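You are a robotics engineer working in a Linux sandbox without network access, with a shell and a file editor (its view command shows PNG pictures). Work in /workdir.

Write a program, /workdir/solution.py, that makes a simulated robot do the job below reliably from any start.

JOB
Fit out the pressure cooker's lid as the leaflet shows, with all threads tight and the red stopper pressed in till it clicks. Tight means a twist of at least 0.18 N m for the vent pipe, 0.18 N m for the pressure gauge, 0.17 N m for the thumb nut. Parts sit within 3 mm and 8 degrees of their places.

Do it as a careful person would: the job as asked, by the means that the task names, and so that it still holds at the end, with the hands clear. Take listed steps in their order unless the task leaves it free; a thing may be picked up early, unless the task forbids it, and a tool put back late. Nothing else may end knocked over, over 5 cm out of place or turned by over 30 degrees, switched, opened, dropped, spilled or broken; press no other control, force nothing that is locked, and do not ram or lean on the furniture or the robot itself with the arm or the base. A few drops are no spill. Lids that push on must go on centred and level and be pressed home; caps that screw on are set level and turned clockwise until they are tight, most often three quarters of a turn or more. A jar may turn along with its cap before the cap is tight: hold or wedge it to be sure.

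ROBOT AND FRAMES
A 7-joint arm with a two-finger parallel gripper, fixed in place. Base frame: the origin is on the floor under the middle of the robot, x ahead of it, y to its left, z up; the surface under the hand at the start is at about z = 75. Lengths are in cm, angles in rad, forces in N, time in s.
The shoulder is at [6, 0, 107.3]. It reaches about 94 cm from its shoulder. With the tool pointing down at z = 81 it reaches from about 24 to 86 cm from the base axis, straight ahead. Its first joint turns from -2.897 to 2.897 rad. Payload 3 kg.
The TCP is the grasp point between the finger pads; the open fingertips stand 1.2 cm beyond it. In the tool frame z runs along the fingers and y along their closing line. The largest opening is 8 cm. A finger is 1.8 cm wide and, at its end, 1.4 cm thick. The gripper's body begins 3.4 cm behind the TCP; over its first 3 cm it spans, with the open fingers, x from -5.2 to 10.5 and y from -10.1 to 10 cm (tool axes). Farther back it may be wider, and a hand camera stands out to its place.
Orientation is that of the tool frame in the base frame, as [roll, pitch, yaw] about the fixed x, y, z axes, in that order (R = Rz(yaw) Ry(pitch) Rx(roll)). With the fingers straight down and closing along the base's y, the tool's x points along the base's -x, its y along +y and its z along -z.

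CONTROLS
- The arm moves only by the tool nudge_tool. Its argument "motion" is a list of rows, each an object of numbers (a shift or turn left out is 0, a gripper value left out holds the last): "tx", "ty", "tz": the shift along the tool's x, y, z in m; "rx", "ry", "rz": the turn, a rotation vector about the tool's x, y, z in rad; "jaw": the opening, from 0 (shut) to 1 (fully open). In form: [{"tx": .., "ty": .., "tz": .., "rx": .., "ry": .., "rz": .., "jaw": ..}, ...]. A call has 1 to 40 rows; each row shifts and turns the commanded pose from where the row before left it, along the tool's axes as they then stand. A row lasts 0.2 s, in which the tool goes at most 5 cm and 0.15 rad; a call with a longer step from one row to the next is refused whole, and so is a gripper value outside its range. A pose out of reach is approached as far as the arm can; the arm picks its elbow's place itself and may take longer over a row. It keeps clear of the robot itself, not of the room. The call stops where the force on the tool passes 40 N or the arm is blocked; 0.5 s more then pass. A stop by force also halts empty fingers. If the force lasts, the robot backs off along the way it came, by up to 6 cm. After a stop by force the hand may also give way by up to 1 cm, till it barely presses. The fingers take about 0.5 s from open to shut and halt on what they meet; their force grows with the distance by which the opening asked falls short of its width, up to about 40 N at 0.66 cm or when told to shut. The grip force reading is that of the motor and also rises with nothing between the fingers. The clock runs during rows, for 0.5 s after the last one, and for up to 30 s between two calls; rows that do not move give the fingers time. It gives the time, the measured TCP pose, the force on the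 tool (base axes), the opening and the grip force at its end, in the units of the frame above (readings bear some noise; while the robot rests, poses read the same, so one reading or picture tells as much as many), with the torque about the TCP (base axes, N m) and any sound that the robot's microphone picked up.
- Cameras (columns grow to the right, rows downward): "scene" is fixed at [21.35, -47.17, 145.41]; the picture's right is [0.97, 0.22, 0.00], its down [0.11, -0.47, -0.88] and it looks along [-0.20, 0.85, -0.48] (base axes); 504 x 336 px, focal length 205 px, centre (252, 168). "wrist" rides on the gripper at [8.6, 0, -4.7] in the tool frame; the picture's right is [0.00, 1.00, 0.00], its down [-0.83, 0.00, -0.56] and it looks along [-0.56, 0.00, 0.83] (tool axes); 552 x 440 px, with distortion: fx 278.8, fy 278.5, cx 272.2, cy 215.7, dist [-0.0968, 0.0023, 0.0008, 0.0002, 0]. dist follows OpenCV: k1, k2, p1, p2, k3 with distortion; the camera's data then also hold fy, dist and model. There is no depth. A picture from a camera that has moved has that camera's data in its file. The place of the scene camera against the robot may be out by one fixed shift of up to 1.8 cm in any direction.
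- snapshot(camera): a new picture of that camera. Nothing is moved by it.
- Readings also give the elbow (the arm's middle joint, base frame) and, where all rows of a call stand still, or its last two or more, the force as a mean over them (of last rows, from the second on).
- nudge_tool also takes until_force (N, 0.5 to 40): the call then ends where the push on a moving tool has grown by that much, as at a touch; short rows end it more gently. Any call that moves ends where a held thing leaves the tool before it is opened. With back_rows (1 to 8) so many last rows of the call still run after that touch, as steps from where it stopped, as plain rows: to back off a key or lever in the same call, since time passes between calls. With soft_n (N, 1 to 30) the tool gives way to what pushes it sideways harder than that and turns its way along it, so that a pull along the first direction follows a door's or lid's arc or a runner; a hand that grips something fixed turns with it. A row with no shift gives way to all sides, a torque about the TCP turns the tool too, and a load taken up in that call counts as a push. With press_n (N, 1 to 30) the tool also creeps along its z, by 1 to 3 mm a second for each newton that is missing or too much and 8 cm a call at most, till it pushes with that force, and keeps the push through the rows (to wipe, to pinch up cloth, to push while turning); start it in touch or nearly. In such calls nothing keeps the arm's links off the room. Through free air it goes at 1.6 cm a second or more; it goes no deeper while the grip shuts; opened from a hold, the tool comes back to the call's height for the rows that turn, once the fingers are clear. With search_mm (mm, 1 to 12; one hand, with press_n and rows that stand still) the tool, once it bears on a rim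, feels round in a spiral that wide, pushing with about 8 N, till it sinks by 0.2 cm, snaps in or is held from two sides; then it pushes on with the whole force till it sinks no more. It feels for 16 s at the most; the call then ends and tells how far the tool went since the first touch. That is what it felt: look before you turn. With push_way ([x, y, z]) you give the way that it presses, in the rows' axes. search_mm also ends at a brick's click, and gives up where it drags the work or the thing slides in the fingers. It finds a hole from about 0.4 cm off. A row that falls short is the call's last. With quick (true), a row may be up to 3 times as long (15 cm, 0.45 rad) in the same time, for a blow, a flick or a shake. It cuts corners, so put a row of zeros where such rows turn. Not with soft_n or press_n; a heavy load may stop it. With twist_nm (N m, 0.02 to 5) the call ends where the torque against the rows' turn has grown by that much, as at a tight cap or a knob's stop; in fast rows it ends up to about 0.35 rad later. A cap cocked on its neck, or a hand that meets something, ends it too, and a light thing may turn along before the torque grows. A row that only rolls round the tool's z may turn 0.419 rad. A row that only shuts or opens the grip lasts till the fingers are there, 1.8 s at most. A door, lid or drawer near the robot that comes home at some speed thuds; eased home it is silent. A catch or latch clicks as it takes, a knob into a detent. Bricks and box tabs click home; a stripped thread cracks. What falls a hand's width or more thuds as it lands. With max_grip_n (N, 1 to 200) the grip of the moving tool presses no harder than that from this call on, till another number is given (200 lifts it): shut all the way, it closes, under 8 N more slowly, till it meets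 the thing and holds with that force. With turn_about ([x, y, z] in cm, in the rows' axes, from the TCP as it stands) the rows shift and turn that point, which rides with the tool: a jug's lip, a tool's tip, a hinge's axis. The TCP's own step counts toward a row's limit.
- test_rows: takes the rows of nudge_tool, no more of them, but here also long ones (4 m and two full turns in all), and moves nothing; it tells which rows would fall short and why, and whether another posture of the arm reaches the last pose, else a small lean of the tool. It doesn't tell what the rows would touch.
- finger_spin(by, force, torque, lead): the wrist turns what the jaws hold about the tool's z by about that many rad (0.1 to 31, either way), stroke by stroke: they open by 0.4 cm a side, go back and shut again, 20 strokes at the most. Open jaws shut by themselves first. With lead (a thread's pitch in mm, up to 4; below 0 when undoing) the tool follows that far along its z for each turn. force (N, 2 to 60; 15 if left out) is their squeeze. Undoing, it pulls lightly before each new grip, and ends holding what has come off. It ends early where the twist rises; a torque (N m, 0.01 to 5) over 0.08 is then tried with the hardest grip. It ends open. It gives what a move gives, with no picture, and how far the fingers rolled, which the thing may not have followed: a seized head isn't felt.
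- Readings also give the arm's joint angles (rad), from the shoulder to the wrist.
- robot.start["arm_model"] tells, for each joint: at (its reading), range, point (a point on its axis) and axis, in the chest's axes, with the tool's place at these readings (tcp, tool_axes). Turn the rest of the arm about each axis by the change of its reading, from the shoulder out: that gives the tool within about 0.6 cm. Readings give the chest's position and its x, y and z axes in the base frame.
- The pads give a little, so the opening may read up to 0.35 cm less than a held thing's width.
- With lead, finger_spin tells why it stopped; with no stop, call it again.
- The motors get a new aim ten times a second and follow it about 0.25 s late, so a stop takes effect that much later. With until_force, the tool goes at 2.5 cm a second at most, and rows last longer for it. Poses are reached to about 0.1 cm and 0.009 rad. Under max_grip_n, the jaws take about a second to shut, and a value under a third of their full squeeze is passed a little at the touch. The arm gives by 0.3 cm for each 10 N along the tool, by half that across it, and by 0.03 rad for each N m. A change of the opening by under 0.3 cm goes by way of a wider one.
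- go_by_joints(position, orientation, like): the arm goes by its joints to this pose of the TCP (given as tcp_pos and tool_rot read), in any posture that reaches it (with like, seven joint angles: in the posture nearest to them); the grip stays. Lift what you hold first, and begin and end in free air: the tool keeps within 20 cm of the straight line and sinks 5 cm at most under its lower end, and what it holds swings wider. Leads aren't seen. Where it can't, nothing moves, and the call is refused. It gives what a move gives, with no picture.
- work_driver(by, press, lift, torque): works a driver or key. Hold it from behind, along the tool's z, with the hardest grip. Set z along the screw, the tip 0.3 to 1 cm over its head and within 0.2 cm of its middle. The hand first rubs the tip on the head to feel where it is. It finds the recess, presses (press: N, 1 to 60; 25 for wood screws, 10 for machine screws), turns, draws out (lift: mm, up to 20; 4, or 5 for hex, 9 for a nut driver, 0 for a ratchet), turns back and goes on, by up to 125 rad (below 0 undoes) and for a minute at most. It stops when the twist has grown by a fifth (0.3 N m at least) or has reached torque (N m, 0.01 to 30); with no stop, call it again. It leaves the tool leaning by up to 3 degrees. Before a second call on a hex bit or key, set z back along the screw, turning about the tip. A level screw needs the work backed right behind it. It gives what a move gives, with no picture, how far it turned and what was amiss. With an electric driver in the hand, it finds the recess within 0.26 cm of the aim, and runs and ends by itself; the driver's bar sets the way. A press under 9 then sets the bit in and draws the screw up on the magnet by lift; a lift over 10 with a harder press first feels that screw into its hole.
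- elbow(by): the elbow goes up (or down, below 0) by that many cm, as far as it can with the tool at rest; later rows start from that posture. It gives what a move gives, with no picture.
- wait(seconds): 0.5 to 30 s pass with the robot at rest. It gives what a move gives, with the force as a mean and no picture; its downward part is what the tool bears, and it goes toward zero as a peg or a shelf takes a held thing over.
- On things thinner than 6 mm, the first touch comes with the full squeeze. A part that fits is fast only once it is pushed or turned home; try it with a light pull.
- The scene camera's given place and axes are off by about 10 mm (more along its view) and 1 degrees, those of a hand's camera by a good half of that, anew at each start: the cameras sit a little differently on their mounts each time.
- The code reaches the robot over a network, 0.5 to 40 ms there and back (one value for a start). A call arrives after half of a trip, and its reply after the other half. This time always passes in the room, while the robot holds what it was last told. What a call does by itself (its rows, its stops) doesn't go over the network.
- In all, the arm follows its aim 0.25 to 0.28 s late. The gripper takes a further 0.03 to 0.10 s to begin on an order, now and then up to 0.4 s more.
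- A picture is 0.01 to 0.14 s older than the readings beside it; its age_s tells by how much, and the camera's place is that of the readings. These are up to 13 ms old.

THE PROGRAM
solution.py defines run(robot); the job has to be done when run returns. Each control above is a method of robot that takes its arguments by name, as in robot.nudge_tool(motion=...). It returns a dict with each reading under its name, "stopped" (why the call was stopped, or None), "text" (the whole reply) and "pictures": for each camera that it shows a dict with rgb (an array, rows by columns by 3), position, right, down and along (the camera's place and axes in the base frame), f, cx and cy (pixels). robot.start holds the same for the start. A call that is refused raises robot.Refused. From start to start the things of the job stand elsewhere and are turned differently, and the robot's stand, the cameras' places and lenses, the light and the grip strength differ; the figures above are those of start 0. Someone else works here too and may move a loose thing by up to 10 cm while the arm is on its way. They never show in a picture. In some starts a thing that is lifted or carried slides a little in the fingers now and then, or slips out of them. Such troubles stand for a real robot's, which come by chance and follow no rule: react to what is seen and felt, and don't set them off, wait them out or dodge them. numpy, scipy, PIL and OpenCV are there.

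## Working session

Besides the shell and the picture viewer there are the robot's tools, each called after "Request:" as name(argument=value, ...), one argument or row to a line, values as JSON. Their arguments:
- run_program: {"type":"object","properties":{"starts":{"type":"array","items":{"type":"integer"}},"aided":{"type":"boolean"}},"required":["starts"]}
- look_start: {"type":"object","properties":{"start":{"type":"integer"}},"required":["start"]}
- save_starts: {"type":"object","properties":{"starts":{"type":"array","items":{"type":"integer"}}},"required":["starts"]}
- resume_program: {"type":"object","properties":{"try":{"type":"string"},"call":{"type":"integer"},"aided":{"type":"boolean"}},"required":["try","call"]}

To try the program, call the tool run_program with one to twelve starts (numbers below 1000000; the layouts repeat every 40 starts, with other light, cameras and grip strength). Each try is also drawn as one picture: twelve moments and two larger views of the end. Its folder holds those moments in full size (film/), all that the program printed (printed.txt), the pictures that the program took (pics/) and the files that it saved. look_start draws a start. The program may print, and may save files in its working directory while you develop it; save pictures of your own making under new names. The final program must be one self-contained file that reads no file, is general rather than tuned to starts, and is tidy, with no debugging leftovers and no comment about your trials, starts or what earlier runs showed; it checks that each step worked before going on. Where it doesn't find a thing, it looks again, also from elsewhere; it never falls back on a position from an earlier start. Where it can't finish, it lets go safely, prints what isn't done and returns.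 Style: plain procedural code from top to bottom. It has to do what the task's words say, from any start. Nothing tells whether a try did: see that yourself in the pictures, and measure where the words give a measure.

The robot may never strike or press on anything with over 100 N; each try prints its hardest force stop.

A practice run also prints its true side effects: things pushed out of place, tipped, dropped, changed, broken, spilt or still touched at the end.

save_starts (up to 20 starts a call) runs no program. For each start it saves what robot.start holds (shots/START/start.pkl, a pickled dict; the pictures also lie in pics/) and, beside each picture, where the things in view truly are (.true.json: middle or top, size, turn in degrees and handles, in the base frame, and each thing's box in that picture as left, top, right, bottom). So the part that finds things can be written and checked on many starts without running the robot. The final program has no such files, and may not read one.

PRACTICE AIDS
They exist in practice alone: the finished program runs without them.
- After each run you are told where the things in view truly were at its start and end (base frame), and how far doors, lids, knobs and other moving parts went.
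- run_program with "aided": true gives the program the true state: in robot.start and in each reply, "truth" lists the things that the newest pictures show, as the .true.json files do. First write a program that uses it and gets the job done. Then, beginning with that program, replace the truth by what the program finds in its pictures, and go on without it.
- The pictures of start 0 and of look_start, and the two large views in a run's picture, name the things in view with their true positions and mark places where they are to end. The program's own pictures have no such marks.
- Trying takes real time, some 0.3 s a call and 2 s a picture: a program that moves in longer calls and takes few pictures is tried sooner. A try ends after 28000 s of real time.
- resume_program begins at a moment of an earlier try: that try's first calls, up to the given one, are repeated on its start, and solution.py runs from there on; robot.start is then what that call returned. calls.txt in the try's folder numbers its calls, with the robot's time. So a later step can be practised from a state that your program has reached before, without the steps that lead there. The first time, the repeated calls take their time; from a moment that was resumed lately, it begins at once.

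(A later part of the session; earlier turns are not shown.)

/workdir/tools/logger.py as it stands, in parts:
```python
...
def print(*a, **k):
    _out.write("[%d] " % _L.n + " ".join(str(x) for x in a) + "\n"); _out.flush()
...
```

```bash
cd /workdir; cat src/s32_match.py src/s34_search.py src/s36_world.py
```

```text
def grain_of(image):
    """How clearly, and which way, an edge runs at each pixel (with the angle doubled)."""
    image = np.sqrt(image + 6) * 20
    dx, dy = (cv2.Sobel(image, cv2.CV_32F, *order, scale=1 / 8) for order in ((1, 0), (0, 1)))
    xx, yy, xy = (dx * dx).mean(axis=2), (dy * dy).mean(axis=2), (dx * dy).mean(axis=2)
    return np.dstack([xx - yy, 2 * xy]) / (xx + yy + EDGE_FLOOR ** 2)[..., None]


def in_picture(view, pixels):
    """Which pixels lie in the picture and show something other than the fingers."""
    if "free" not in view:
        free = np.ones(view["image"].shape[:2], np.uint8)
        for box in np.concatenate([finger_boxes(view["opening"]), view.get("held", np.zeros((0, 2, 3)))]):
            corners = np.array(np.meshgrid(*(box + np.array([[-1], [1]]) * state["doubt"]).T)).reshape(3, -1).T
            cv2.fillConvexPoly(free, cv2.convexHull(project(view, outof(view["tool"], corners)).astype(np.int32)), 0)
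        free[:3], free[-3:], free[:, :3], free[:, -3:] = 0, 0, 0, 0
        view["free"] = free.astype(np.float32)
    return sample(view["free"], pixels)


def edge_match(points, ways, view):
    """For each set of edge points (last axis but one): their summed agreement with the view, and how many show."""
    pixels = project(view, points)
    along = unit(project(view, points + 0.02 * ways) - pixels)
    if "grain" not in view:
        view["grain"] = cv2.GaussianBlur(grain_of(view["image"]), (0, 0), 1.8)
    grain, shown = sample(view["grain"], pixels), in_picture(view, pixels)
    agreement = grain[..., 0] * (along[..., 1] ** 2 - along[..., 0] ** 2) - 2 * grain[..., 1] * along[..., 0] * along[..., 1]
    return (agreement * shown).sum(axis=-1), shown.sum(axis=-1)


def grid_about(place, reach, step):
    ticks = np.arange(-reach, reach + step / 2, step)
    return np.asarray(place, float) + np.array([(x, y, 0) for x in ticks for y in ticks])


def sweep(points, ways, shifts, views):
    """How well the edge points agree with the views after each of the shifts."""
    scores = []
    for some in np.array_split(shifts, len(shifts) * len(points) // 200000 + 1):
        total, count = np.sum([edge_match(points + some[:, None], ways, view) for view in views], axis=0)
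        scores.append(total / (count + 0.2 * len(points)))
    return np.concatenate(scores)


def ground_point(view, pixel, height):
    eye, ray = camera_of(view)[:3, 3], rays_of(view, pixel)
    return eye + ray * ((height - eye[2]) / np.minimum(ray[:, 2:], -0.05))


def spot_lid(view, near=None):
    """The lid's place in one view from its two round edges, and the share of them that is met."""
    angles = np.arange(48) * 2 * np.pi / 48
    out = np.column_stack([np.cos(angles), np.sin(angles), 0 * angles])
    points = np.vstack([out * LID_FLAT, out * LID_RADIUS - [0, 0, LID_SLOPE]])
    ways = np.tile(np.cross(UP, out), (2, 1))
    if near is None:
        shifts = grid_about(ground_point(view, view["centre"], state["table"] + LID_HEIGHT)[0], 45, 0.6)
    else:
        shifts = np.vstack([grid_about(near + rise * UP, 4.5, 0.3) for rise in np.arange(-3, 3.1, 0.5)])
    scores = sweep(points, ways, shifts, [view])
    return fit(LID_DISH, upright(shifts[scores.argmax()]), [view], [2, 2, 2, 1e-3, 1e-3, 1e-3], (6, 4, 3, 2))


def turn_lid(place, views, fittings):
    """The lid's pose at this place, turned so that its fittings agree best with the views."""
    yaws = np.arange(0, 2 * np.pi, 0.02)
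    scores = np.zeros(len(yaws))
    for first in range(0, len(yaws), 21):
        some = np.array([turn([0, 0, yaw]) for yaw in yaws[first:first + 21]])
        for view in views:
            points, ways, shown = edges_of(fittings, into(upright(place, yaws[first + 10]), camera_of(view)[:3, 3]))
            points, ways = (edges[shown][::3] @ some.transpose(0, 2, 1) for edges in (points, ways))
            scores[first:first + 21] += edge_match(points + place, ways, view)[0]
    return upright(place, yaws[scores.argmax()])


def calibrate(lid, views):
    """Fit the lid and the camera's seat on the hand to views from all round; gives the lid's pose and the fit's worth."""
    state["mount"] = np.eye(4)
    slopes, places = [np.hstack([np.zeros((6, 3)), np.diag(0.15 / np.array(MOUNT_SPREAD))])], [np.zeros(6)]
    for view in views:
        seen, support = spot_lid(view, lid[:3, 3])
        axes, local = view["nominal"][:3, :3], into(view["nominal"], seen[:3, 3])
        slopes.append(support ** 2 * np.hstack([np.eye(3), -axes, -axes @ np.cross(np.eye(3), local).T]))
        places.append(support ** 2 * seen[:3, 3])
    first = np.linalg.lstsq(np.vstack(slopes), np.concatenate(places), rcond=None)[0]
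    state["mount"], level = pose_of(turn(first[6:]), first[3:6]), [3, 3, 3, 1e-3, 1e-3]
    lid, _ = fit(LID_DISH, upright(first[:3]), views, level + [1e-3], (8, 6, 4, 3), mount=True)
    lid = turn_lid(lid[:3, 3], views, LID_FITTINGS)
    lid, _ = fit(LID_DISH + LID_FITTINGS, lid, views, level + [0.1], (4, 3, 3, 2, 2, 2), mount=True)
    return fit(LID_FITTINGS, lid, views, level + [0.1], (2,))


def level_grid(centre, reach, cell):
    """The points of a level square about the centre; x grows with the columns and y with the rows."""
    ticks = np.arange(-round(reach / cell), round(reach / cell) + 1) * cell
    return np.dstack([*np.meshgrid(ticks, ticks), np.zeros((len(ticks), len(ticks)))]) + centre


def laid_out(view, grid):
    """A view laid onto a level grid, in true colours, and where it shows the room."""
    pixels = project(view, grid)
    return sample(view["image"], pixels) / state["white"], in_picture(view, pixels)


def paint_of(image, paint, cell):
    """How much each cell of a laid-out view looks like the paint, from 0 to 1."""
    hue, colour, light = cv2.split(cv2.cvtColor(image, cv2.COLOR_RGB2HSV))
    if paint in PAINTS:
        middle, width, least, most = PAINTS[paint]
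        return (np.clip(2 - np.abs((hue - middle + 180) % 360 - 180) / width, 0, 1)
                * np.clip(np.minimum(colour / least, most / (colour + 1e-3)) * 4 - 3, 0, 1))
    light = np.log(light + 8)
    if paint in ("black", "dial"):
        window = np.ones((int(6 / cell) | 1,) * 2)
        contrast = cv2.morphologyEx(light, cv2.MORPH_BLACKHAT, window)
        if paint == "dial":
            contrast = np.maximum(contrast, cv2.morphologyEx(light, cv2.MORPH_TOPHAT, window))
        return np.clip(contrast * 2 - 0.4, 0, 1) * np.clip(2 - colour / 0.25, 0, 1)
    dx, dy = (cv2.Sobel(light, cv2.CV_32F, *order, scale=0.125 / cell) for order in ((1, 0), (0, 1)))
    size = dx * dx + dy * dy + 0.06
    xx, yy, xy = (cv2.GaussianBlur(term / size, (0, 0), 0.9 / cell) for term in (dx * dx, dy * dy, dx * dy))
    return xx + yy - np.hypot(xx - yy, 2 * xy)


def seen_at_height(layer, view, centre, cell, rise, scaled=True):
    """A layer laid out at the centre's height, as it would lie so much higher."""
    eye = camera_of(view)[:3, 3] - centre
    gain, middle = eye[2] / (eye[2] - rise), (len(layer) - 1) / 2
    shift = (1 - gain) * (eye[:2] / cell + scaled * middle)
    matrix = np.column_stack([np.eye(2) * (gain if scaled else 1), shift])
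    return cv2.warpAffine(layer, matrix, layer.shape[1::-1], flags=cv2.INTER_LINEAR | cv2.WARP_INVERSE_MAP)


def spots_of(paint, size, views, centre, reach, rises, cell=0.2):
    """Places where the views agree on a spot of the paint and size, the clearest first."""
    grid = level_grid(centre, reach, cell)
    total = np.zeros((len(rises), *grid.shape[:2], 2), np.float32)
    for view in views:
        image, free = laid_out(view, grid)
        layer = paint_of(image, paint, cell)
        layer = cv2.GaussianBlur(layer, (0, 0), size / cell) - 0.7 * cv2.GaussianBlur(layer, (0, 0), 3 * size / cell)
        ways = unit(camera_of(view)[:3, 3] - grid)
        trust = (cv2.erode(free, np.ones((9, 9))) * ways[..., 2] ** 2).astype(np.float32)
        layer = np.dstack([np.sqrt(np.maximum(layer, 0)) * trust, trust])
        total += [seen_at_height(layer, view, centre, cell, rise) for rise in rises]
    votes = total[..., 0] / (total[..., 1] + 0.5)
    best = votes.max(axis=0)
    rows, columns = np.nonzero((best == cv2.dilate(best, np.ones((11, 11)))) & (best > 0.08))
    places = grid[rows, columns] + np.outer(np.array(rises)[votes.argmax(axis=0)[rows, columns]], UP)
    order = np.argsort(-best[rows, columns])
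    return places[order], best[rows, columns][order]


def stencil(name, pose, view, centre, half, cell):
    """What a part should look like in a laid-out view: the run of its edges, and its paint."""
    shape, eye = SHAPES[name], camera_of(view)[:3, 3]

    def cells(points):
        points = outof(pose, points)
        flat = eye + (points - eye) * ((centre[2] - eye[2]) / (points[:, 2:] - eye[2]))
        return (flat - centre)[:, :2] / cell + half

    points, ways, shown = edges_of(shape, into(pose, eye))
    at = cells(points[shown])
    along = unit(cells(points[shown] + 0.02 * ways[shown]) - at)
    layers = np.zeros((2 * half + 1, 2 * half + 1, 3), np.float32)
    columns, rows = np.clip(np.rint(at), 0, 2 * half).astype(int).T
    layers[rows, columns, :2] = np.column_stack([along[:, 1] ** 2 - along[:, 0] ** 2, -2 * along[:, 0] * along[:, 1]])
    count = np.count_nonzero(layers[..., 0])
    if PARTS[name]["paint"] in PAINTS:
        painted = np.zeros(layers.shape[:2], np.float32)
        for corners in pieces_of(PAINTED.get(name, shape)):
            cv2.fillConvexPoly(painted, cv2.convexHull(np.rint(cells(corners)).astype(np.int32)), 1.0)
        contrast = painted - cv2.GaussianBlur(painted, (0, 0), 0.3 / cell)
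        layers[..., 2] = contrast * PAINT_WEIGHT * count / (np.sum(contrast * painted) + 1e-6)
    return layers, count


def search(name, centre, reach, turns, views):
    """The part's best place about the centre for each of the turns: poses and scores, the best first."""
    middle, radius = ball_of(SHAPES[name])
    cell = 0.1 if radius < 4 else 0.16
    half, rises = int(radius * 1.35 / cell) + 5, np.arange(-1.2, 1.3, 0.2)
    span = round(reach / cell) + 10
    grid, fields = level_grid(centre, (span + half) * cell, cell), []
    for view in views:
        image, free = laid_out(view, grid)
        field = np.dstack([cv2.GaussianBlur(grain_of(image), (0, 0), 0.9), paint_of(image, PARTS[name]["paint"], cell)])
        fields.append(field * free[..., None])
    poses, scores = [], []
    for axes in turns:
        pose, total, counts = pose_of(axes, centre - axes @ middle), 0, 0
        for view, field in zip(views, fields):
            layers, count = stencil(name, pose, view, centre, half, cell)
            match = cv2.matchTemplate(field, layers, cv2.TM_CCORR)
            total += np.array([seen_at_height(match, view, centre, cell, rise, False) for rise in rises])[:, 10:-10, 10:-10]
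            counts += count
        level, row, column = np.unravel_index(total.argmax(), total.shape)
        pose[:3, 3] += [(column - span + 10) * cell, (row - span + 10) * cell, rises[level]]
        poses.append(pose)
        scores.append(total.max() / counts)
    order = np.argsort(scores)[::-1]
    return np.array(poses)[order], np.array(scores)[order]


def turns_of(name):
    """Ways in which a part may stand or lie."""
    if not PARTS[name]["round"]:
        return [turn([0, 0, yaw]) @ turn([roll, 0, 0]) for roll in np.radians([0, 90, 180, 270])[:2 if PARTS[name]["flips"] else 4]
                for yaw in np.radians(np.arange(0, 180, 5))]
    tilts = np.radians([0, 22, 45, 67, 90, 113, 135, 158, 180])[:5 if PARTS[name]["flips"] else 9]
    return [turn(tilt * heading(yaw)) for tilt in tilts
            for yaw in np.linspace(0, 2 * np.pi, int(17 * np.sin(tilt)) + 1, endpoint=False)]


def middle_of(name, pose):
    return outof(pose, ball_of(SHAPES[name])[0])


def afloat(name, pose):
    """How far a part in this pose would hang over, or sink into, whatever it should rest on."""
    skin = outof(pose, skin_of(name)[::5])
    gaps = skin[:, 2] - ground_at(state["floor"], skin)
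    return max(gaps.min(), -np.percentile(gaps, 4), 0)


def recognise(name, centre, reach, views, tries=5):
    """The pose in which a part near the centre fits the views best, and the worth of that fit (0 to 1)."""
    poses, scores = search(name, centre, reach, turns_of(name), views)
    scores = scores - [0.3 * max(afloat(name, pose) - 0.4, 0) - 0.05 * (pose[2, 2] > 0.99) for pose in poses]
    poses, found = poses[np.argsort(-scores)], []
    while len(poses) and len(found) < tries:
        pose = poses[0]
        poses = poses[poses[:, :3, 2] @ pose[:3, 2] < 0.9]
        for angle in (0.17, 0.08):
            turns = [pose[:3, :3] @ turn(angle * heading(yaw)) for yaw in np.arange(6) * np.pi / 3]
            pose = search(name, middle_of(name, pose), 0.3, [pose[:3, :3]] + turns, views)[0][0]
        pose, support = fit(SHAPES[name], pose, views, [1, 1, 1, 0.4, 0.4, 0.4], (4, 3, 3, 2, 2))
        score = search(name, middle_of(name, pose), 0, [pose[:3, :3]], views)[1][0]
        best = 1 + PAINT_WEIGHT if PARTS[name]["paint"] in PAINTS else 1
        found.append((pose, (support + score) / (1 + best) - 0.4 * max(afloat(name, pose) - 0.2, 0)))
    return max(found, key=lambda item: item[1])


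# ---------------------------------------------------------------- what stands on the table

@functools.cache
def skin_of(name):
    """Points all over the outside of a shape."""
    points = []
    for part in SHAPES[name]:
        if part["outer"] is None:
            continue
        rim = part["profile"][1:] if part["profile"][0, 0] > part["profile"][1, 0] else part["profile"]
        reach = part["half"] + rim[:, 0].max()
        xs, ys = (np.linspace(-side, side, int(2 * side / SKIN_GAP) + 2) for side in reach)
        flat = np.stack(np.meshgrid(xs, ys), axis=-1).reshape(-1, 2)
        radii = np.hypot(*np.maximum(np.abs(flat) - part["half"], 0).T)
        for (inner, low), (outer, high) in zip(rim[:-1], rim[1:]):
            if abs(outer - inner) > 0.01:
                share = (radii - inner) / (outer - inner)
                keep = (share >= 0) & (share <= 1)
                points.append(np.column_stack([flat[keep] + part["at"], low + share[keep] * (high - low)]))
            if abs(high - low) > 0.01:
                points += [ring_of(part, inner + t * (outer - inner), low + t * (high - low), int(max(inner, outer) * 7 / SKIN_GAP) + 4)
                           for t in np.linspace(0, 1, int(abs(high - low) / SKIN_GAP) + 2)]
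    return np.vstack(points)


def cells_of(points):
    cells = np.rint((points[..., :2] - state["shoulder"][:2]) / MAP_CELL).astype(int) + MAP_HALF
    return np.clip(cells[..., 1], 0, 2 * MAP_HALF), np.clip(cells[..., 0], 0, 2 * MAP_HALF)


def ground_at(heights, points):
    return heights[cells_of(points)]


def heights_of(things, under=None):
    """A map of the height of the table with these things on it."""
    heights = np.full((2 * MAP_HALF + 1,) * 2, state["table"], np.float32)
    for thing in things:
        skin = outof(thing["pose"], skin_of(thing["name"]))
        np.maximum.at(heights, cells_of(skin), skin[:, 2].astype(np.float32))
    return heights if under is None else np.maximum(heights, under)


def widened(heights, margin):
    size = 2 * round(margin / MAP_CELL) + 1
    return cv2.dilate(heights, cv2.getStructuringElement(cv2.MORPH_ELLIPSE, (size, size)))


def map_floor():
    """Map all that parts can rest on: the table, the boards, and the lid with what is fitted to it."""
    for part in state["parts"]:
        if part["seat"] is not None:
            part["pose"] = state["lid"] @ part["seat"]
    fitted = [part for part in state["parts"] if part["seat"] is not None]
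    state["floor"] = heights_of([{"name": "lid", "pose": state["lid"]}] + state["stands"] + fitted)


def others(part):
    return [other for other in state["parts"] if other is not part and other["pose"] is not None]


def spot_slab(layer, grid, half, yaws):
    """The pose of the rectangle that best covers a patch of the layer, and how well it does."""
    cell = grid[0, 1, 0] - grid[0, 0, 0]
    local, found = level_grid(np.zeros(3), max(half) + 8, cell), []
    for yaw in yaws:
        within = np.all(np.abs(local @ turn([0, 0, yaw]))[..., :2] < half, axis=-1).astype(np.float32)
        contrast = within - cv2.GaussianBlur(within, (0, 0), 2.5 / cell)
        _, score, _, (column, row) = cv2.minMaxLoc(cv2.filter2D(layer, -1, contrast / np.sum(contrast * within)))
        found.append((upright(grid[row, column], yaw), score))
    return max(found, key=lambda item: item[1])


def find_stands(views):
    """The two boards and the leaflet, as far as the views show them."""
    lid, level = state["lid"][:3, 3], [1, 1, 1e-3, 1e-3, 1e-3, 0.1]
    grid = level_grid([*lid[:2], state["table"] + 0.4], 64, 0.4)
    laid = [laid_out(view, grid) for view in views]
    wood, paper = (sum(paint_of(image, paint, 0.4) * free for image, free in laid) / (sum(free for _, free in laid) + 0.3)
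                   for paint in ("wood", "paper"))
    boards, stands = [], []
    for _ in range(2):
        pose, score = spot_slab(wood, grid, (10, 15.5), np.arange(0, np.pi, 0.05))
        pose[2, 3] = state["table"]
        wood[np.all(np.abs(into(pose, grid))[..., :2] < (12, 18), axis=-1)] = 0
        if score > 0.4:
            fits = [fit(BOARD, pose @ upright(np.zeros(3), flip), views, level, (8, 6, 4, 3, 2)) for flip in (0, np.pi)]
            boards.append(max(fits, key=lambda item: item[1])[0])
    boards.sort(key=lambda pose: -fit(VALVE_PEGS, pose, views, [0.01] * 6, (2,))[1])
    stands += [{"name": name, "pose": pose} for name, pose in zip(("valve board", "handle board"), boards)]
    behind = (grid - lid) @ heading(bearing_of(lid)) > 5
    pose, score = spot_slab(paper * behind, grid, (21, 4), bearing_of(lid) - np.pi / 2 + np.arange(-0.9, 0.9, 0.05))
    if score > 0.15:
        stands.append({"name": "leaflet", "pose": pose @ upright([0, -4, -0.4])})
    return stands


def best_views(views, place, count):
    """The views that show a place largest."""
    shown = [view for view in views if in_picture(view, project(view, place + CROSS)).min() > 0.9]
    return sorted(shown, key=lambda view: np.linalg.norm(camera_of(view)[:3, 3] - place)
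                  / unit(camera_of(view)[:3, 3] - place)[2])[:count]


def taken(part, pose):
    """Whether another part is known to be where this one would be."""
    points = middle_of(part["name"], pose) + 0.3 * CROSS
    return any(inside(SHAPES[other["name"]], into(other["pose"], points), 0.1).any() for other in others(part))


def find_part(part, views, centre, reach):
    """The likeliest pose of a part within reach of the centre, and its worth."""
    name, facts = part["name"], PARTS[part["name"]]
    centre = np.array([*centre[:2], state["table"] + 1.6])
    places, _ = spots_of(facts["paint"], facts["size"], views, centre, reach, np.arange(-1, 5.5, 0.7))
    ground = ground_at(state["floor"], places)
    free = (np.abs(places[:, 2] - ground - 1.5) < 3.5) & (ground < state["table"] + 8)
    free &= np.abs(np.hypot(*(places - state["shoulder"])[:, :2].T) - 58) < 36
    for other in others(part):
        free &= ~inside(SHAPES[other["name"]], into(other["pose"], places), 0.7)
    for mistake in part.get("mistakes", ()):
        free &= np.hypot(*(places - mistake)[:, :2].T) > 2
    places[:, 2] = ground + min(0.6 * ball_of(SHAPES[name])[1], 1.6)
    best = None, 0.0
    for place in places[free][:facts["tries"]]:
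        shown = best_views(views, place, 4)
        if len(shown) > 1:
            pose, worth = recognise(name, place, 2.2 if facts["round"] else 4, shown)
            if worth > best[1] and not taken(part, pose):
                best = pose, worth
        if best[1] > SURE:
            break
    return best


def fittings():
    """All that stands on the lid's top, as one shape."""
    return LID_FITTINGS + [piece for part in state["parts"] if part["seat"] is not None
                           for piece in moved(SHAPES[part["name"]], part["seat"][:3, 3])]


def follow_lid(views, blockers=()):
    """Bring the lid's pose up to date after a small shift; tells whether the views show it there."""
    shape, lid, shifts = fittings(), state["lid"], grid_about(np.zeros(3), 1.2, 0.1)
    scores = 0
    for view in views:
        points, ways, shown = edges_of(shape, into(lid, camera_of(view)[:3, 3]))
        scores = scores + sweep(outof(lid, points[shown][::2]), ways[shown][::2] @ lid[:3, :3].T, shifts, [view])
    starts = lid, pose_of(lid[:3, :3], lid[:3, 3] + shifts[scores.argmax()])
    spread = [0.5, 0.5, 1e-3, 1e-4, 1e-4, 0.05]
    lid, support = max((fit(LID_DISH + shape, start, views, spread, (6, 4, 3, 2, 2), blockers) for start in starts),
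                       key=lambda item: item[1])
    debug("lid", support, into(state["lid"], lid[:3, 3]), np.degrees(yaw_of(lid) - yaw_of(state["lid"])))  # DEV
    if support > LID_SEEN:
        state["lid"] = lid
        map_floor()
    return support > LID_SEEN
```

```bash
cd /workdir; cat tools/build.py tools/logger.py tools/showlog.py tools/x_twist.py tools/dev.py; ls runs data; df -h . | tail -1; nproc
```

```text
"""build.py [state.pkl [extra.py]] : development build with the logger"""
import sys,glob,base64,zlib
s=''.join(open(f).read() for f in sorted(glob.glob('/workdir/src/s*.py')))
if len(sys.argv)>2: s+='\n\n'+open(sys.argv[2]).read()
l=open('/workdir/tools/logger.py').read()
if len(sys.argv)>1 and sys.argv[1]!='-': l=l.replace('_RESUME = None','_RESUME = %r'%base64.b64encode(zlib.compress(open(sys.argv[1],'rb').read())).decode())
open('/workdir/solution.py','w').write(s+l);compile(s+l,'solution','exec')


import json as _json, time as _time
class _Log:
    def __init__(self, robot):
        self.r = robot; self.start = robot.start; self.Refused = robot.Refused; self.n = 0; self.clock = 0; self.t0 = _time.time()
        self.f = open("log.jsonl", "w"); self.truth = robot.start.get("truth")
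        self.f.write(_json.dumps(dict(n=0, call="start", text=robot.start["text"], truth=self.truth, arm=robot.start.get("arm_model"))) + "\n")
    def __getattr__(self, name):
        def call(**kw):
            r = getattr(self.r, name)(**kw); self.n += 1; self.clock = r.get('clock', self.clock)
            if "truth" in r: self.truth = r["truth"]
            a = {k: (len(v) if k == "motion" else v) for k, v in kw.items()}
            self.f.write(_json.dumps(dict(n=self.n, call=name, args=a, t=round(_time.time() - self.t0, 1), cpu=round(_time.process_time(), 1), text=r["text"], tag=state.get("tag"), opening=state.get("opening"),
                truth=r.get("truth") if name == "snapshot" else None, mount=state["mount"].tolist() if name == "snapshot" else None), default=lambda o: np.asarray(o).tolist()) + "\n"); self.f.flush()
            return r
        return call
import pickle as _pickle, base64 as _b64, zlib as _zlib
_RESUME = None
def debug(*a):
    print(*[np.round(x, 2) if isinstance(x, (float, np.floating)) else x for x in a])
def checkpoint(part):
    state["tag"] = part["name"]; print("=====", part["name"], "t", round(_time.time() - _L.t0), "clock", _L.clock)
    _pickle.dump({k: v for k, v in state.items() if k != "floor"}, open("state_%04d.pkl" % _L.n, "wb"))
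def resumed():
    if _RESUME is None: return False
    state.update(_pickle.loads(_zlib.decompress(_b64.b64decode(_RESUME)))); map_floor(); return True
_run = run
_out = open("notes.txt", "w")
def print(*a, **k):
    _out.write("[%d] " % _L.n + " ".join(str(x) for x in a) + "\n"); _out.flush()
def run(robot):
    global _L
    np.set_printoptions(precision=2, suppress=True, linewidth=200)
    _L = _Log(robot)
    try:
        _run(_L); print('END t', round(_time.time() - _L.t0), 'cpu', round(_time.process_time()), 'clock', _L.clock)
    except Exception:
        import traceback; print(traceback.format_exc()); raise
import sys,json,re
run,a,b=sys.argv[1],int(sys.argv[2]),int(sys.argv[3]);only=sys.argv[4] if len(sys.argv)>4 else None
for l in open(f'/workdir/runs/{run}/log.jsonl'):
    l=json.loads(l)
    if a<=l['n']<=b and (not only or l['call']==only):
        t=[x for x in l['text'].split('\n') if not x.startswith(('joint','elbow','chest'))]
        t='|'.join(t).replace('contact_force','F').replace('tcp_pos','p').replace('tool_rot','R').replace('grasp_force','g').replace('opening','o').replace('moment','M').replace(', ',',').replace(': ',':').replace('clock:','').replace('the force on the tool changed by as much as was asked','FORCE').replace("; the commanded pose now lies on the row's line,as far along as the tool got",'').replace('fingers rolled','rolled').replace('mean force','mF')
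        print(l['n'],l['call'][:6],{k:v for k,v in l.get('args',{}).items() if k not in('camera','push_way')} if not only else '',t[:260])
def truth(robot,name):
    r=robot.snapshot(camera='wrist');return [(t['centre'][2],t['yaw'],t['tilt']) for t in r['truth'] if t['name']==name]
def mz(robot,n=4):
    return np.mean([robot.nudge_tool(motion=[{}])['moment'][2] for _ in range(n)])
def run(robot):
    note(robot.start);print(robot.start['text'])
    N='vent pipe'
    print(truth(robot,N))
    for grip in (200,15):
      for k in range(2):
        set_jaws(robot,0,max_grip_n=grip)
        for j in range(7):
            r=act(robot,'nudge_tool',motion=[dict(rz=.1)]*2)
            print(grip,k,j,r['moment'],r['contact_force'],r['grasp_force'],r['opening'],r['tcp_pos'][2],round(r['tool_rot'][2],3),truth(robot,N),[l for l in r['text'].split('\n') if 'heard' in l])
        set_jaws(robot,3.8)
        r=act(robot,'nudge_tool',motion=[dict(rz=-.35)]*4);print('back',r['clock'],r['moment'],truth(robot,N))
import sys,glob,pickle,time
sys.path.insert(0,'/workdir/tools')
from sheet import sheet
def debug(*a): print(' '.join(str(np.round(x,2)) if isinstance(x,(float,np.floating)) else str(x) for x in a))
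for f in sorted(glob.glob('/workdir/src/s*.py')): exec(compile(open(f).read(),f,'exec'))
np.set_printoptions(precision=3,suppress=True,linewidth=160)
def draw(view,items,scale=3,crop=None,gamma=.8):
    im=cv2.resize((255*(view['image']/255)**gamma).astype(np.uint8),None,fx=scale,fy=scale,interpolation=cv2.INTER_CUBIC)
    allp=[]
    for shape,pose in items:
        P,px,n=outline(shape,pose,view);allp.append(px)
        for u in px: cv2.circle(im,tuple(np.round((u+.5)*scale-.5).astype(int).tolist()),0 if scale<3 else 1,(0,255,0) if len(allp)==1 else (255,0,255),-1)
    if crop:
        c=np.vstack(allp) if len(allp) and len(np.vstack(allp)) else project(view,items[0][1][:3,3][None])
        c=((c.min(0)+c.max(0))/2*scale).astype(int)
        im=cv2.getRectSubPix(im,(crop,crop),(float(c[0]),float(c[1])))
    return im
def mountvec(): return np.r_[state['mount'][:3,3],np.degrees(cv2.Rodrigues(state['mount'][:3,:3])[0].ravel())]
def load(run): 
    O=pickle.load(open(glob.glob(f'/workdir/runs/{run}*/shots.pkl')[0],'rb'))
    for o in O: o['v']=view_of(o['pic'],o.get('opening',8))
    return O
data:
012_start1
012_start15
012_start20
012_start27
012_start30
012_start33
012_start34
012_start38
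012_start5
012_start7
012_start8
012_start9
013_start10

runs:
004_start8
005_start8
006_start8
007_start10
008_start10
009_start10
010_start10
011_start1
011_start15
011_start16
011_start20
011_start29
011_start30
011_start34
011_start36
011_start38
011_start5
011_start7
011_start9
012_start1
012_start15
012_start20
012_start27
012_start30
012_start33
012_start34
012_start38
012_start5
012_start7
012_start8
012_start9
013_start10
014_start10
/dev/vda        252G  2.3G   79G   3% /
2
```

```bash
cd /workdir; cat runs/013_start10/notes.txt | grep -v spin | cut -c1-170 | head -150; ls runs/013_start10; ls start0/pics
```

```text
[18] calibrated 0.66 [51.85  3.85 78.74] -93.31
[51] found heat shield 0.6 [ 50.04 -27.48  77.13]
[51] found handle 0.63 [ 36.1  -34.52  77.14]
[51] found weight 0.68 [35.07 49.22 76.49]
[51] found stopper 0.78 [34.93 24.27 76.1 ]
[51] found washer 0.73 [41.93 29.98 76.98]
[51] found washer 0.65 [41.99 38.97 76.96]
[51] found gauge 0.76 [46.14 50.1  76.73]
[51] found lock pin 0.57 [71.41 30.86 76.62]
[51] found thumb nut 0.66 [ 54.97 -26.44  76.47]
[51] found thumb nut 0.66 [ 41.7  -18.66  76.48]
[51] found vent pipe 0.5 [55.82 51.41 76.92]
[51] ===== washer t 95 clock 73.1
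[60] close washer 0.81 [42.05 30.02 76.96] 0.31
[60] grasp (True, np.True_, array([0. , 0. , 0.9]), 0, 0, 4.0, array([-0.79,  6.2 ]))
[63] still there 0.8
[65] gripped 2.54 2.6 [ 0.06 -0.    0.01]
[69] held washer 0.73 0.76 [-0.15 -0.01  0.06] [-0.   -0.23 -0.  ]
[69] lid 0.6 [0.01 0.01 0.  ] 0.02
[69] lined up [ 0.01 -0.01  0.  ] 0.07
[71] slid to 0.1 [-0.07  0.02]
[79] lid 0.67 [0. 0. 0.] 0.03
[79] inspect washer 0.81 [-0.05 -0.02  0.02] 0.84 -0.0
[79] ===== washer t 128 clock 145.9
[88] close washer 0.8 [42.04 39.01 76.96] 0.21
[88] grasp (True, np.True_, array([0. , 0. , 0.9]), 0, 0, 4.0, array([-0.79,  8.24]))
[91] still there 0.8
[93] gripped 2.51 2.6 [-0.08  0.05  0.01]
[97] held washer 0.74 0.76 [-0.12 -0.01  0.03] [-0.   -0.38 -0.  ]
[97] lid 0.64 [-0.03 -0.02  0.  ] -0.21
[97] lined up [-0.05  0.01  0.  ] 0.07
[99] slid to 0.11 [0.01 0.04]
[107] lid 0.7 [ 0.   -0.02  0.  ] 0.08
[107] inspect washer 0.8 [-0.05  0.07  0.01] 0.43 0.0
[107] ===== vent pipe t 155 clock 191.8
[117] close vent pipe 0.59 [55.83 51.55 76.84] 0.64
[117] grasp (True, np.True_, array([0. , 0. , 0.6]), 0, 0, 4.02, array([-0.79,  7.98]))
[120] still there 0.62
[122] gripped 2.44 2.62 [ 0.11 -0.06  0.06]
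[126] held vent pipe 0.63 0.66 [-0.09 -0.   -0.01] [-0.   -0.52  0.  ]
[126] lid 0.58 [0.04 0.07 0.  ] 0.14
[126] lined up [ 0.05 -0.03  0.  ] 0.0
[128] on thread [-0.   -0.01  0.47]
[237] lid 0.7 [-0.25 -0.09  0.  ] -1.22
[237] inspect vent pipe 0.65 [-0.02  0.04 -0.01] 0.52 -0.0
[237] ===== gauge t 636 clock 835.0
[249] close gauge 0.83 [46.22 50.18 76.66] 0.65
[249] grasp (True, np.True_, array([0.  , 0.  , 0.25]), 0, 0, 6.18, array([-0.79, 12.04]))
[252] still there 0.82
[254] gripped 4.72 4.78 [-0.08 -0.02 -0.16]
[259] held gauge 0.72 0.74 [ 0.03  0.   -0.07] [-0.    0.24  0.  ]
[259] lid 0.65 [-0.05 -0.08  0.  ] -0.03
[259] lined up [-0.08  0.05  0.  ] 0.0
[261] on thread [-0.08 -0.06  0.5 ]
[295] lid 0.67 [ 0.02 -0.03  0.  ] -0.11
[295] inspect gauge 0.77 [ 0.06 -0.02  0.03] 0.85 0.0
[295] ===== stopper t 798 clock 1036.9
[304] close stopper 0.85 [35.05 24.32 76.11] 1.47
[304] grasp (True, np.True_, array([0.  , 0.  , 0.75]), 0, 0, 3.48, array([-0.79,  2.96]))
[307] still there 0.88
[309] gripped 1.97 2.08 [ 0.   -0.03 -0.  ]
[313] held stopper 0.71 0.76 [-0.04  0.   -0.02] [ 0.    0.37 -0.  ]
[313] lid 0.63 [-0.04  0.08  0.  ] -0.15
[313] lined up [0.1  0.05 0.  ] 0.0
[315] slid to 0.83 [0.05 0.07]
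[316] felt [-0.03  0.03  0.05]
[324] lid 0.72 [-0.01  0.01  0.  ] 0.05
[324] inspect stopper 0.9 [ 0.05 -0.08  0.11] 3.05 0.03
[327] pressed [ 0.11 -0.05  0.18] ['contact_force: [-1.3, 0.1, 0.8]', 'grasp_force: 25.8', "stopped in row 9: the force on the tool changed by as much as was asked; the c
[334] lid 0.72 [ 0.02 -0.04  0.  ] -0.01
[334] inspect stopper 0.92 [ 0.06 -0.09  0.1 ] 3.69 0.05
[334] ===== lock pin t 840 clock 1102.2
[345] close lock pin 0.71 [71.54 30.8  76.58] 0.83
[345] grasp (True, np.True_, array([0. , 0. , 0.6]), 0, 0, 2.98, array([-0.2 ,  7.53]))
[348] still there 0.77
[350] gripped 1.52 1.58 [-0.11 -0.06 -0.02]
[354] held lock pin 0.72 0.82 [-0.03 -0.   -0.03] [ 0.   -2.57  0.  ]
[354] lid 0.66 [-0.02  0.01  0.  ] -0.01
[354] lined up [ 0.09  0.1  -0.03] 0.12
[356] slid to 0.45 [-0.02 -0.05]
[357] slid to 0.13 [-0.03 -0.02]
[365] lid 0.65 [-0.02 -0.02  0.  ] 0.09
[365] inspect lock pin 0.89 [ 0.02 -0.01  0.05] 1.08 0.0
[365] ===== heat shield t 872 clock 1153.6
[376] close heat shield 0.71 [ 50.   -27.48  77.14] 0.7
[376] grasp (True, np.True_, array([0. , 0. , 0.9]), 0, 0, 3.96, array([-2.06,  7.91]))
[379] still there 0.9
[381] gripped 3.14 3.16 [0.1  0.04 0.12]
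[385] held heat shield 0.73 0.83 [ 0.03 -0.   -0.08] [-0.    0.34 -0.04]
[385] lid 0.58 [0.01 0.02 0.  ] 0.15
[385] lined up [ 0.02  0.01 -0.08] 0.0
[387] slid to 0.09 [ 0.03 -0.02]
[395] lid 0.62 [0.04 0.01 0.  ] -0.1
[395] inspect heat shield 0.84 [-0.03  0.04  0.03] 0.67 -0.01
[395] ===== handle t 907 clock 1207.5
[404] close handle 0.67 [ 36.09 -34.4   77.42] 0.14
[404] grasp (True, np.True_, array([0.  , 0.  , 0.25]), 0, 0, 7.9, array([-0.78,  6.52]))
[407] still there 0.68
[409] gripped 6.58 6.5 [-0.07 -0.08  0.04]
[413] held handle 0.75 0.76 [ 0.01  0.   -0.03] [ 0.02 -0.06 -0.02]
[413] lid 0.69 [ 0.02 -0.03 -0.  ] -0.1
[413] lined up [-0.04 -0.01 -0.  ] 0.0
[415] slid to 0.02 [0.05 0.01]
[423] lid 0.68 [-0.02  0.03 -0.  ] 0.07
[423] inspect handle 0.68 [-0.03  0.04  0.  ] 0.15 -0.03
[423] ===== thumb nut t 942 clock 1257.5
[434] close thumb nut 0.72 [ 55.01 -26.47  76.45] 1.18
[434] grasp (True, np.True_, array([0. , 0. , 0.6]), 0, 0, 3.6999999999999997, array([-0.79,  8.85]))
[437] still there 0.83
[439] gripped 2.2 2.3 [-0.17  0.01 -0.04]
[440] set down (array([ 55.6 , -25.93,  77.04]), 0, 0, array([-0.87,  8.94]))
[444] ===== thumb nut t 962 clock 1294.7
[453] close thumb nut 0.71 [ 55.82 -25.74  76.45] 0.92
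[453] grasp (True, np.True_, array([0. , 0. , 0.6]), 0, 0, 3.6999999999999997, array([-0.79,  8.98]))
[456] still there 0.81
[458] gripped 2.21 2.3 [ 0.09  0.09 -0.01]
[462] held thumb nut 0.81 0.81 [ 0.   -0.   -0.04] [-0.   -0.12  0.  ]
[462] lid 0.53 [-0.  0. -0.] 0.11
[462] lined up [-0.01 -0.   -0.  ] 0.0
[464] on thread [-0.02  0.02  0.58]
[512] lid 0.59 [ 0.18  0.11 -0.  ] -0.14
[512] inspect thumb nut 0.71 [ 0.02 -0.02  0.14] 0.56 -0.0
[512] ===== thumb nut t 1279 clock 1544.9
[521] close thumb nut 0.73 [ 41.74 -18.77  76.47] 0.9
[521] grasp (True, np.True_, array([0. , 0. , 0.6]), 0, 0, 3.6999999999999997, array([-0.79,  3.65]))
[524] still there 0.84
[526] gripped 2.24 2.3 [-0.04  0.01  0.04]
[531] held thumb nut 0.78 0.8 [ 0.04 -0.   -0.02] [-0.    0.14 -0.  ]
[531] lid 0.6 [-0.04 -0.07  0.  ] 0.25
[531] lined up [-0.04  0.03  0.  ] 0.0
[533] on thread [-0.03 -0.04  1.27]
[593] lid 0.62 [-0.03  0.05  0.  ] -0.18
[593] inspect thumb nut 0.72 [-0.03  0.01 -0.02] 1.95 0.01
[593] ===== weight t 1843 clock 1872.2
[605] close weight 0.72 [35.18 49.29 76.45] 0.11
[605] grasp (True, np.True_, array([0.  , 0.  , 0.25]), 0, 0, 4.6, array([-0.79,  9.4 ]))
[608] still there 0.72
[610] gripped 3.16 3.2 [ 0.01  0.06 -0.05]
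[614] held weight 0.74 0.74 [-0.04 -0.   -0.02] [-0.   -0.03  0.  ]
[614] lid 0.63 [0.05 0.04 0.  ] 0.11
[614] lined up [ 0.03 -0.04 -0.  ] 0.0
[616] slid to 0.43 [-0.   -0.01]
[617] slid to 0.42 [-0.01 -0.02]
[618] slid to 0.43 [-0.01 -0.02]
[619] slid to 0.42 [-0.01 -0.02]
[627] lid 0.61 [0.   0.01 0.  ] -0.03
[627] inspect weight 0.74 [-0.    0.03  0.47] 0.23 -0.0
[627] ===== weight t 1904 clock 1928.0
[636] close weight 0.66 [58.16  9.7  83.24] 0.27
[645] nearby weight 0.0
calls.txt
film
film.png
log.jsonl
notes.txt
pics
printed.txt
solution.py
state_0051.pkl
state_0079.pkl
state_0107.pkl
state_0237.pkl
state_0295.pkl
state_0334.pkl
state_0365.pkl
state_0395.pkl
state_0423.pkl
state_0444.pkl
state_0512.pkl
state_0593.pkl
state_0627.pkl
000_scene.json
000_scene.png
000_wrist.json
000_wrist.png
```

```bash
cd /workdir; cut -c1-200 runs/014_start10/notes.txt; python tools/showlog.py 013_start10 124 136
```

```text
[0] clock: 371.2
tcp_pos: [57.94, 9.8, 81.6]
tool_rot: [-3.138, -0.002, -1.423]
contact_force: [0.0, -0.1, 0.4]
moment: [0.04, 0.01, 0.01]
opening: 3.9
grasp_force: 0.1
joint angles: [-0.176, 0.424, 0.333, 2.285, -0.307, 0.469, -1.314]
elbow: [26.28, -1.1, 132.87]
joints allow a turn about the tool's z of: [4.363, -2.793]
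chest position: [-0.01, 0.02, 107.31]
chest axes: [[1.0, 0.0, 0.0], [0.0, 1.0, 0.0], [0.0, 0.0, 1.0]]
[1] [(81.7, 41.0, 0)]
[4] 200 0 0 [0.02, 0.01, -0.01] [0.6, 0.1, 0.2] 36.0 2.48 81.54 -1.627 [(81.7, 29.0, 0)] []
[6] 200 0 1 [-0.01, -0.07, -0.03] [-3.3, -0.3, 1.4] 36.0 2.48 81.54 -1.831 [(81.7, 17.0, 0)] []
[8] 200 0 2 [0.0, -0.07, 0.03] [-2.1, -0.8, 0.2] 36.0 2.48 81.53 -2.028 [(81.7, 6.0, 0)] []
[10] 200 0 3 [-0.02, 0.01, 0.05] [-0.2, 0.0, 0.0] 35.9 2.48 81.53 -2.227 [(81.7, -5.0, 0)] []
[12] 200 0 4 [0.0, -0.02, 0.31] [0.9, -1.6, 0.6] 35.3 2.48 81.53 -2.419 [(81.7, -16.0, 0)] []
[14] 200 0 5 [-0.18, -0.06, 0.14] [0.1, 0.8, -0.7] 35.9 2.51 81.55 -2.62 [(81.7, -18.0, 0)] []
[16] 200 0 6 [-0.08, -0.03, 0.05] [1.2, -2.9, -0.6] 36.7 2.52 81.6 -2.829 [(81.7, -18.0, 0)] []
[19] back 382.8 [0.01, -0.04, 0.01] [(81.7, -18.0, 0)]
[22] 200 1 0 [0.04, 0.1, 0.19] [-2.3, 0.1, 0.4] 36.0 2.49 81.59 -1.62 [(81.7, -18.0, 0)] []
[24] 200 1 1 [0.06, 0.14, 0.24] [-1.1, 0.1, -0.2] 35.8 2.51 81.59 -1.82 [(81.7, -19.0, 0)] []
[26] 200 1 2 [-0.01, 0.03, 0.11] [-6.0, -1.3, 2.7] 36.3 2.5 81.64 -2.026 [(81.7, -19.0, 0)] []
[28] 200 1 3 [-0.04, -0.03, 0.21] [-0.3, 2.6, 3.3] 35.9 2.46 81.61 -2.222 [(81.7, -19.0, 0)] []
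[30] 200 1 4 [0.01, 0.04, 0.25] [-0.4, -0.2, 1.9] 35.8 2.47 81.6 -2.423 [(81.7, -19.0, 0)] []
[32] 200 1 5 [-0.08, 0.01, 0.23] [1.0, 0.0, 0.3] 36.3 2.48 81.58 -2.618 [(81.7, -19.0, 0)] []
[34] 200 1 6 [0.0, 0.04, 0.05] [0.4, -0.4, 0.8] 36.2 2.47 81.58 -2.829 [(81.7, -20.0, 0)] []
[37] back 392.9 [-0.01, 0.02, -0.01] [(81.7, -20.0, 0)]
[40] 15 0 0 [-0.02, -0.05, 0.07] [-3.5, -0.4, 1.4] 13.3 2.49 81.56 -1.625 [(81.7, -20.0, 0)] []
[42] 15 0 1 [0.06, 0.01, 0.08] [-1.6, 0.9, 0.8] 15.2 2.57 81.57 -1.829 [(81.7, -20.0, 0)] []
[44] 15 0 2 [-0.02, 0.01, -0.01] [-1.0, -1.2, 0.8] 15.1 2.57 81.56 -2.026 [(81.7, -20.0, 0)] []
[46] 15 0 3 [-0.01, -0.01, 0.14] [0.8, 0.0, 0.1] 13.0 2.48 81.56 -2.227 [(81.7, -20.0, 0)] []
[48] 15 0 4 [-0.01, 0.0, 0.02] [1.6, 0.4, -0.5] 13.4 2.5 81.55 -2.426 [(81.7, -20.0, 0)] []
[50] 15 0 5 [-0.03, -0.02, 0.07] [0.4, -0.6, 0.2] 15.8 2.58 81.55 -2.623 [(81.7, -20.0, 0)] []
[52] 15 0 6 [-0.01, -0.03, 0.02] [0.0, -0.2, 1.0] 15.2 2.55 81.56 -2.831 [(81.7, -20.0, 0)] []
[55] back 403.7 [0.01, -0.03, -0.03] [(81.7, -20.0, 0)]
[58] 15 1 0 [0.0, 0.09, 0.09] [-3.8, -2.0, 1.3] 13.6 2.49 81.56 -1.628 [(81.7, -20.0, 0)] []
[60] 15 1 1 [-0.02, -0.08, 0.09] [-3.8, 1.2, 0.3] 16.0 2.57 81.55 -1.827 [(81.7, -20.0, 0)] []
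[62] 15 1 2 [-0.01, 0.07, 0.06] [-4.8, 0.3, 0.1] 15.5 2.57 81.53 -2.024 [(81.7, -20.0, 0)] []
[64] 15 1 3 [-0.07, -0.07, 0.12] [1.7, 0.8, -2.6] 13.9 2.52 81.53 -2.223 [(81.7, -20.0, 0)] []
[66] 15 1 4 [-0.01, 0.03, 0.04] [-1.1, 0.1, 0.1] 14.0 2.52 81.61 -2.431 [(81.7, -20.0, 0)] []
[68] 15 1 5 [0.09, 0.02, 0.09] [0.5, 0.5, 0.4] 15.7 2.55 81.65 -2.63 [(81.7, -20.0, 0)] []
[70] 15 1 6 [-0.05, 0.03, -0.12] [0.0, -0.2, -0.5] 15.2 2.54 81.65 -2.829 [(81.7, -20.0, 0)] []
[73] back 415.8 [0.01, -0.01, -0.03] [(81.7, -20.0, 0)]
[73] END t 66 cpu 1 clock 415.8
124 nudge_ {'motion': 17} 225.1|p:[58.02,9.95,84.11]|R:[3.138,-0.002,-1.435]|F:[0.7,0.1,-0.4]|M:[-0.01,0.01,0.02]|o:2.44|g:21.6
125 wait {'seconds': 0.5} 226.1|p:[58.02,9.97,84.12]|R:[3.138,-0.002,-1.435]|F:[-0.9,-0.1,-0.1]|mF:[0.05,-0.02,-0.48]|M:[0.0,0.0,-0.02]|o:2.44|g:21.1
126 snapsh {} taken
127 nudge_ {'motion': 4, 'until_force': 3} 227.9|p:[58.01,9.75,82.51]|R:[3.136,-0.002,-1.435]|F:[-0.6,0.1,0.2]|M:[0.01,-0.02,-0.02]|o:2.44|g:21.4
128 nudge_ {'motion': 13, 'until_force': 3, 'soft_n': 1} 230.2|p:[58.0,9.77,81.62]|R:[3.138,-0.002,-1.435]|F:[-0.9,0.7,-0.7]|M:[0.02,-0.02,0.05]|o:2.44|g:21.7|stopped in row 9:FORCE
129 nudge_ {'motion': 1, 'max_grip_n': 200} 231.4|p:[58.0,9.77,81.62]|R:[3.138,-0.002,-1.435]|F:[0.1,0.1,-3.3]|mF:[0.12,0.55,-2.63]|M:[0.02,-0.05,-0.05]|o:2.47|g:35.4
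130 finger {'by': 1.5, 'force': 15, 'torque': 0.24, 'lead': 1.5} 238.1|p:[58.01,9.7,81.87]|R:[-3.141,-0.007,-2.934]|F:[-0.1,0.5,0.0]|mF:[0.16,0.24,0.06]|M:[0.04,0.0,0.02]|o:3.9|g:0.1|rolled:1.501|strokes:2
131 nudge_ {'motion': 14} 241.5|p:[57.97,9.82,81.9]|R:[-3.138,0.0,-1.43]|F:[0.0,0.3,0.0]|M:[-0.02,-0.01,0.01]|o:3.9|g:0.1
132 finger {'by': 1.5, 'force': 15, 'torque': 0.24, 'lead': 1.5} 248.9|p:[58.14,9.69,81.88]|R:[-3.138,0.002,-2.927]|F:[0.2,0.1,-0.1]|mF:[-0.05,-0.11,-0.06]|M:[0.01,0.0,0.03]|o:3.9|g:0.0|rolled:1.501|strokes:2
133 nudge_ {'motion': 14} 252.3|p:[58.04,9.83,81.83]|R:[-3.14,0.003,-1.436]|F:[0.4,0.6,0.3]|M:[-0.02,-0.02,0.03]|o:3.9|g:0.1
134 finger {'by': 1.5, 'force': 15, 'torque': 0.24, 'lead': 1.5} 259.7|p:[58.17,9.7,81.79]|R:[3.14,0.002,-2.937]|F:[0.2,0.4,0.9]|mF:[0.03,-0.05,0.06]|M:[0.02,-0.03,-0.01]|o:4.0|g:0.0|rolled:1.501|strokes:2
135 nudge_ {'motion': 14} 263.1|p:[58.01,9.75,81.82]|R:[-3.141,0.0,-1.424]|F:[-1.8,0.5,-0.4]|M:[-0.03,0.03,-0.02]|o:4.0|g:0.1
136 finger {'by': 1.5, 'force': 15, 'torque': 0.24, 'lead': 1.5} 270.7|p:[58.11,9.67,81.82]|R:[3.138,-0.003,-2.929]|F:[-0.2,-0.1,-0.2]|mF:[0.03,0.04,0.13]|M:[0.0,-0.01,0.01]|o:3.94|g:0.1|rolled:1.501|strokes:2
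```

```bash
cd /workdir; ls v | head -80; python tools/showlog.py 013_start10 314 327; python - <<'E'
import json
L=[json.loads(l) for l in open('runs/013_start10/log.jsonl')]
for l in L[::-1]:
    if l.get('truth') and len(l['truth'])>11:
        print(l['n'])
        for t in l['truth']: print({k:v for k,v in t.items() if k not in('box',)})
        break
E
```

```text
a.png
b.png
c.png
cal.pkl
mounts.pkl
world0.pkl
world1.pkl
314 nudge_ {'motion': 4, 'until_force': 3} 1068.7|p:[45.05,9.81,82.81]|R:[-3.141,-0.002,-2.047]|F:[-0.4,-0.4,0.4]|M:[0.0,-0.04,0.01]|o:1.97|g:21.2
315 nudge_ {'motion': 12, 'until_force': 4, 'soft_n': 1} 1070.9|p:[45.06,9.79,81.99]|R:[3.14,-0.002,-2.045]|F:[0.2,0.5,-0.3]|M:[0.01,-0.03,0.02]|o:1.97|g:21.6|stopped in row 9:FORCE
316 nudge_ {'motion': 4, 'press_n': 6, 'search_mm': 3} 1073.6|p:[44.98,9.75,81.21]|R:[3.14,0.0,-2.045]|F:[0.0,0.5,-0.8]|mF:[-1.44,-0.86,3.26]|M:[0.02,-0.04,0.03]|o:1.97|g:21.5|the tool went since the first touch:[-0.06,-0.04,-0.72]|heard:snap|stopped in row 4:it sank and bears again,or is held from two sides; the 
317 nudge_ {'motion': 1} 1074.5|p:[44.98,9.75,81.21]|R:[3.14,-0.002,-2.045]|F:[0.3,0.2,-0.9]|mF:[0.35,-0.2,-0.02]|M:[0.0,0.0,-0.03]|o:3.1|g:0.0
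318 nudge_ {'motion': 7, 'until_force': 6} 1076.6|p:[44.96,9.83,84.23]|R:[3.138,-0.002,-2.046]|F:[-0.4,0.1,0.2]|M:[0.04,0.02,0.0]|o:3.1|g:0.1
319 nudge_ {'motion': 4} 1078.3|p:[45.04,9.62,87.93]|R:[3.14,0.0,-1.899]|F:[-0.5,0.0,0.7]|M:[0.01,-0.02,0.02]|o:8.01|g:0.0
320 wait {'seconds': 0.5} 1079.3|p:[45.04,9.62,87.93]|R:[3.14,0.0,-1.9]|F:[0.4,-0.8,-0.4]|mF:[-0.09,0.12,0.02]|M:[0.0,-0.01,-0.04]|o:8.01|g:0.0
321 snapsh {} taken
322 nudge_ {'motion': 13} 1082.5|p:[44.96,9.73,87.95]|R:[3.142,0.002,-3.101]|F:[0.2,0.1,-0.3]|M:[0.01,0.01,-0.01]|o:8.01|g:0.1
323 wait {'seconds': 0.5} 1083.5|p:[44.96,9.73,87.95]|R:[3.141,0.002,-3.1]|F:[1.0,0.0,-0.4]|mF:[0.11,0.26,0.42]|M:[0.05,-0.01,0.0]|o:8.01|g:0.2
324 snapsh {} taken
325 nudge_ {'motion': 13} 1089.2|p:[45.03,9.63,83.22]|R:[3.138,-0.005,-2.046]|F:[0.3,0.0,-0.9]|M:[0.0,0.03,-0.02]|o:0.0|g:25.4
326 nudge_ {'motion': 11, 'until_force': 4} 1091.6|p:[45.12,9.67,82.37]|R:[3.138,-0.005,-2.046]|F:[-1.3,0.1,0.8]|M:[0.01,0.02,0.0]|o:0.0|g:25.8|stopped in row 9:FORCE
327 nudge_ {'motion': 8, 'press_n': 15} 1093.7|p:[45.13,9.67,82.37]|R:[-3.14,0.0,-2.046]|F:[-2.4,-1.3,16.0]|mF:[-3.01,-1.11,14.56]|M:[-0.02,0.06,-0.01]|o:0.0|g:25.0
852
{'name': 'cooker lid', 'centre': [51.8, 4.0, 78.4], 'size': [32.8, 32.8, 6.9], 'yaw': -95.0, 'tilt': 0, 'foot_top_z': [75.0, 81.9]}
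{'name': 'fibre washer', 'centre': [57.1, -2.7, 79.5], 'size': [2.6, 2.6, 0.6], 'yaw': -141.0, 'tilt': 0, 'foot_top_z': [79.2, 79.8]}
{'name': 'fibre washer', 'centre': [58.1, 9.7, 79.5], 'size': [2.6, 2.6, 0.6], 'yaw': -127.0, 'tilt': 0, 'foot_top_z': [79.2, 79.8]}
{'name': 'valve weight', 'centre': [58.1, 9.7, 83.3], 'size': [3.2, 3.2, 3.0], 'yaw': 140.0, 'tilt': 0, 'foot_top_z': [81.8, 84.8]}
{'name': 'lock pin', 'centre': [44.3, -0.4, 80.5], 'size': [1.6, 1.6, 3.3], 'yaw': -173.0, 'tilt': 0, 'foot_top_z': [78.8, 82.1]}
{'name': 'heat shield', 'centre': [50.9, 4.1, 79.2], 'size': [15.6, 3.2, 0.8], 'yaw': -95.0, 'tilt': 0, 'foot_top_z': [78.8, 79.6]}
{'name': 'lid handle', 'centre': [50.8, 4.0, 82.1], 'size': [15.0, 2.6, 5.0], 'yaw': -95.0, 'tilt': 0, 'foot_top_z': [79.6, 84.6]}
{'name': 'vent pipe', 'centre': [58.1, 9.6, 81.7], 'size': [2.6, 2.6, 3.8], 'yaw': -23.0, 'tilt': 0, 'foot_top_z': [79.8, 83.6]}
{'name': 'pressure gauge', 'centre': [57.1, -2.7, 81.5], 'size': [4.8, 4.8, 3.4], 'yaw': -48.0, 'tilt': 0, 'foot_top_z': [79.8, 83.2]}
{'name': 'safety stopper', 'centre': [45.1, 9.6, 80.0], 'size': [2.1, 2.1, 2.2], 'yaw': -148.0, 'tilt': 0, 'foot_top_z': [78.9, 81.1]}
{'name': 'thumb nut', 'centre': [50.3, -2.1, 81.2], 'size': [2.3, 2.3, 1.4], 'yaw': -16.0, 'tilt': 0, 'foot_top_z': [80.5, 81.9]}
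{'name': 'thumb nut', 'centre': [51.3, 10.2, 81.3], 'size': [2.3, 2.3, 1.4], 'yaw': 156.0, 'tilt': 0, 'foot_top_z': [80.6, 82.0]}
{'name': 'valve board', 'centre': [53.0, 34.5, 76.5], 'size': [20.0, 30.0, 3.0], 'yaw': -90.0, 'tilt': 0, 'foot_top_z': [75.0, 78.0]}
```

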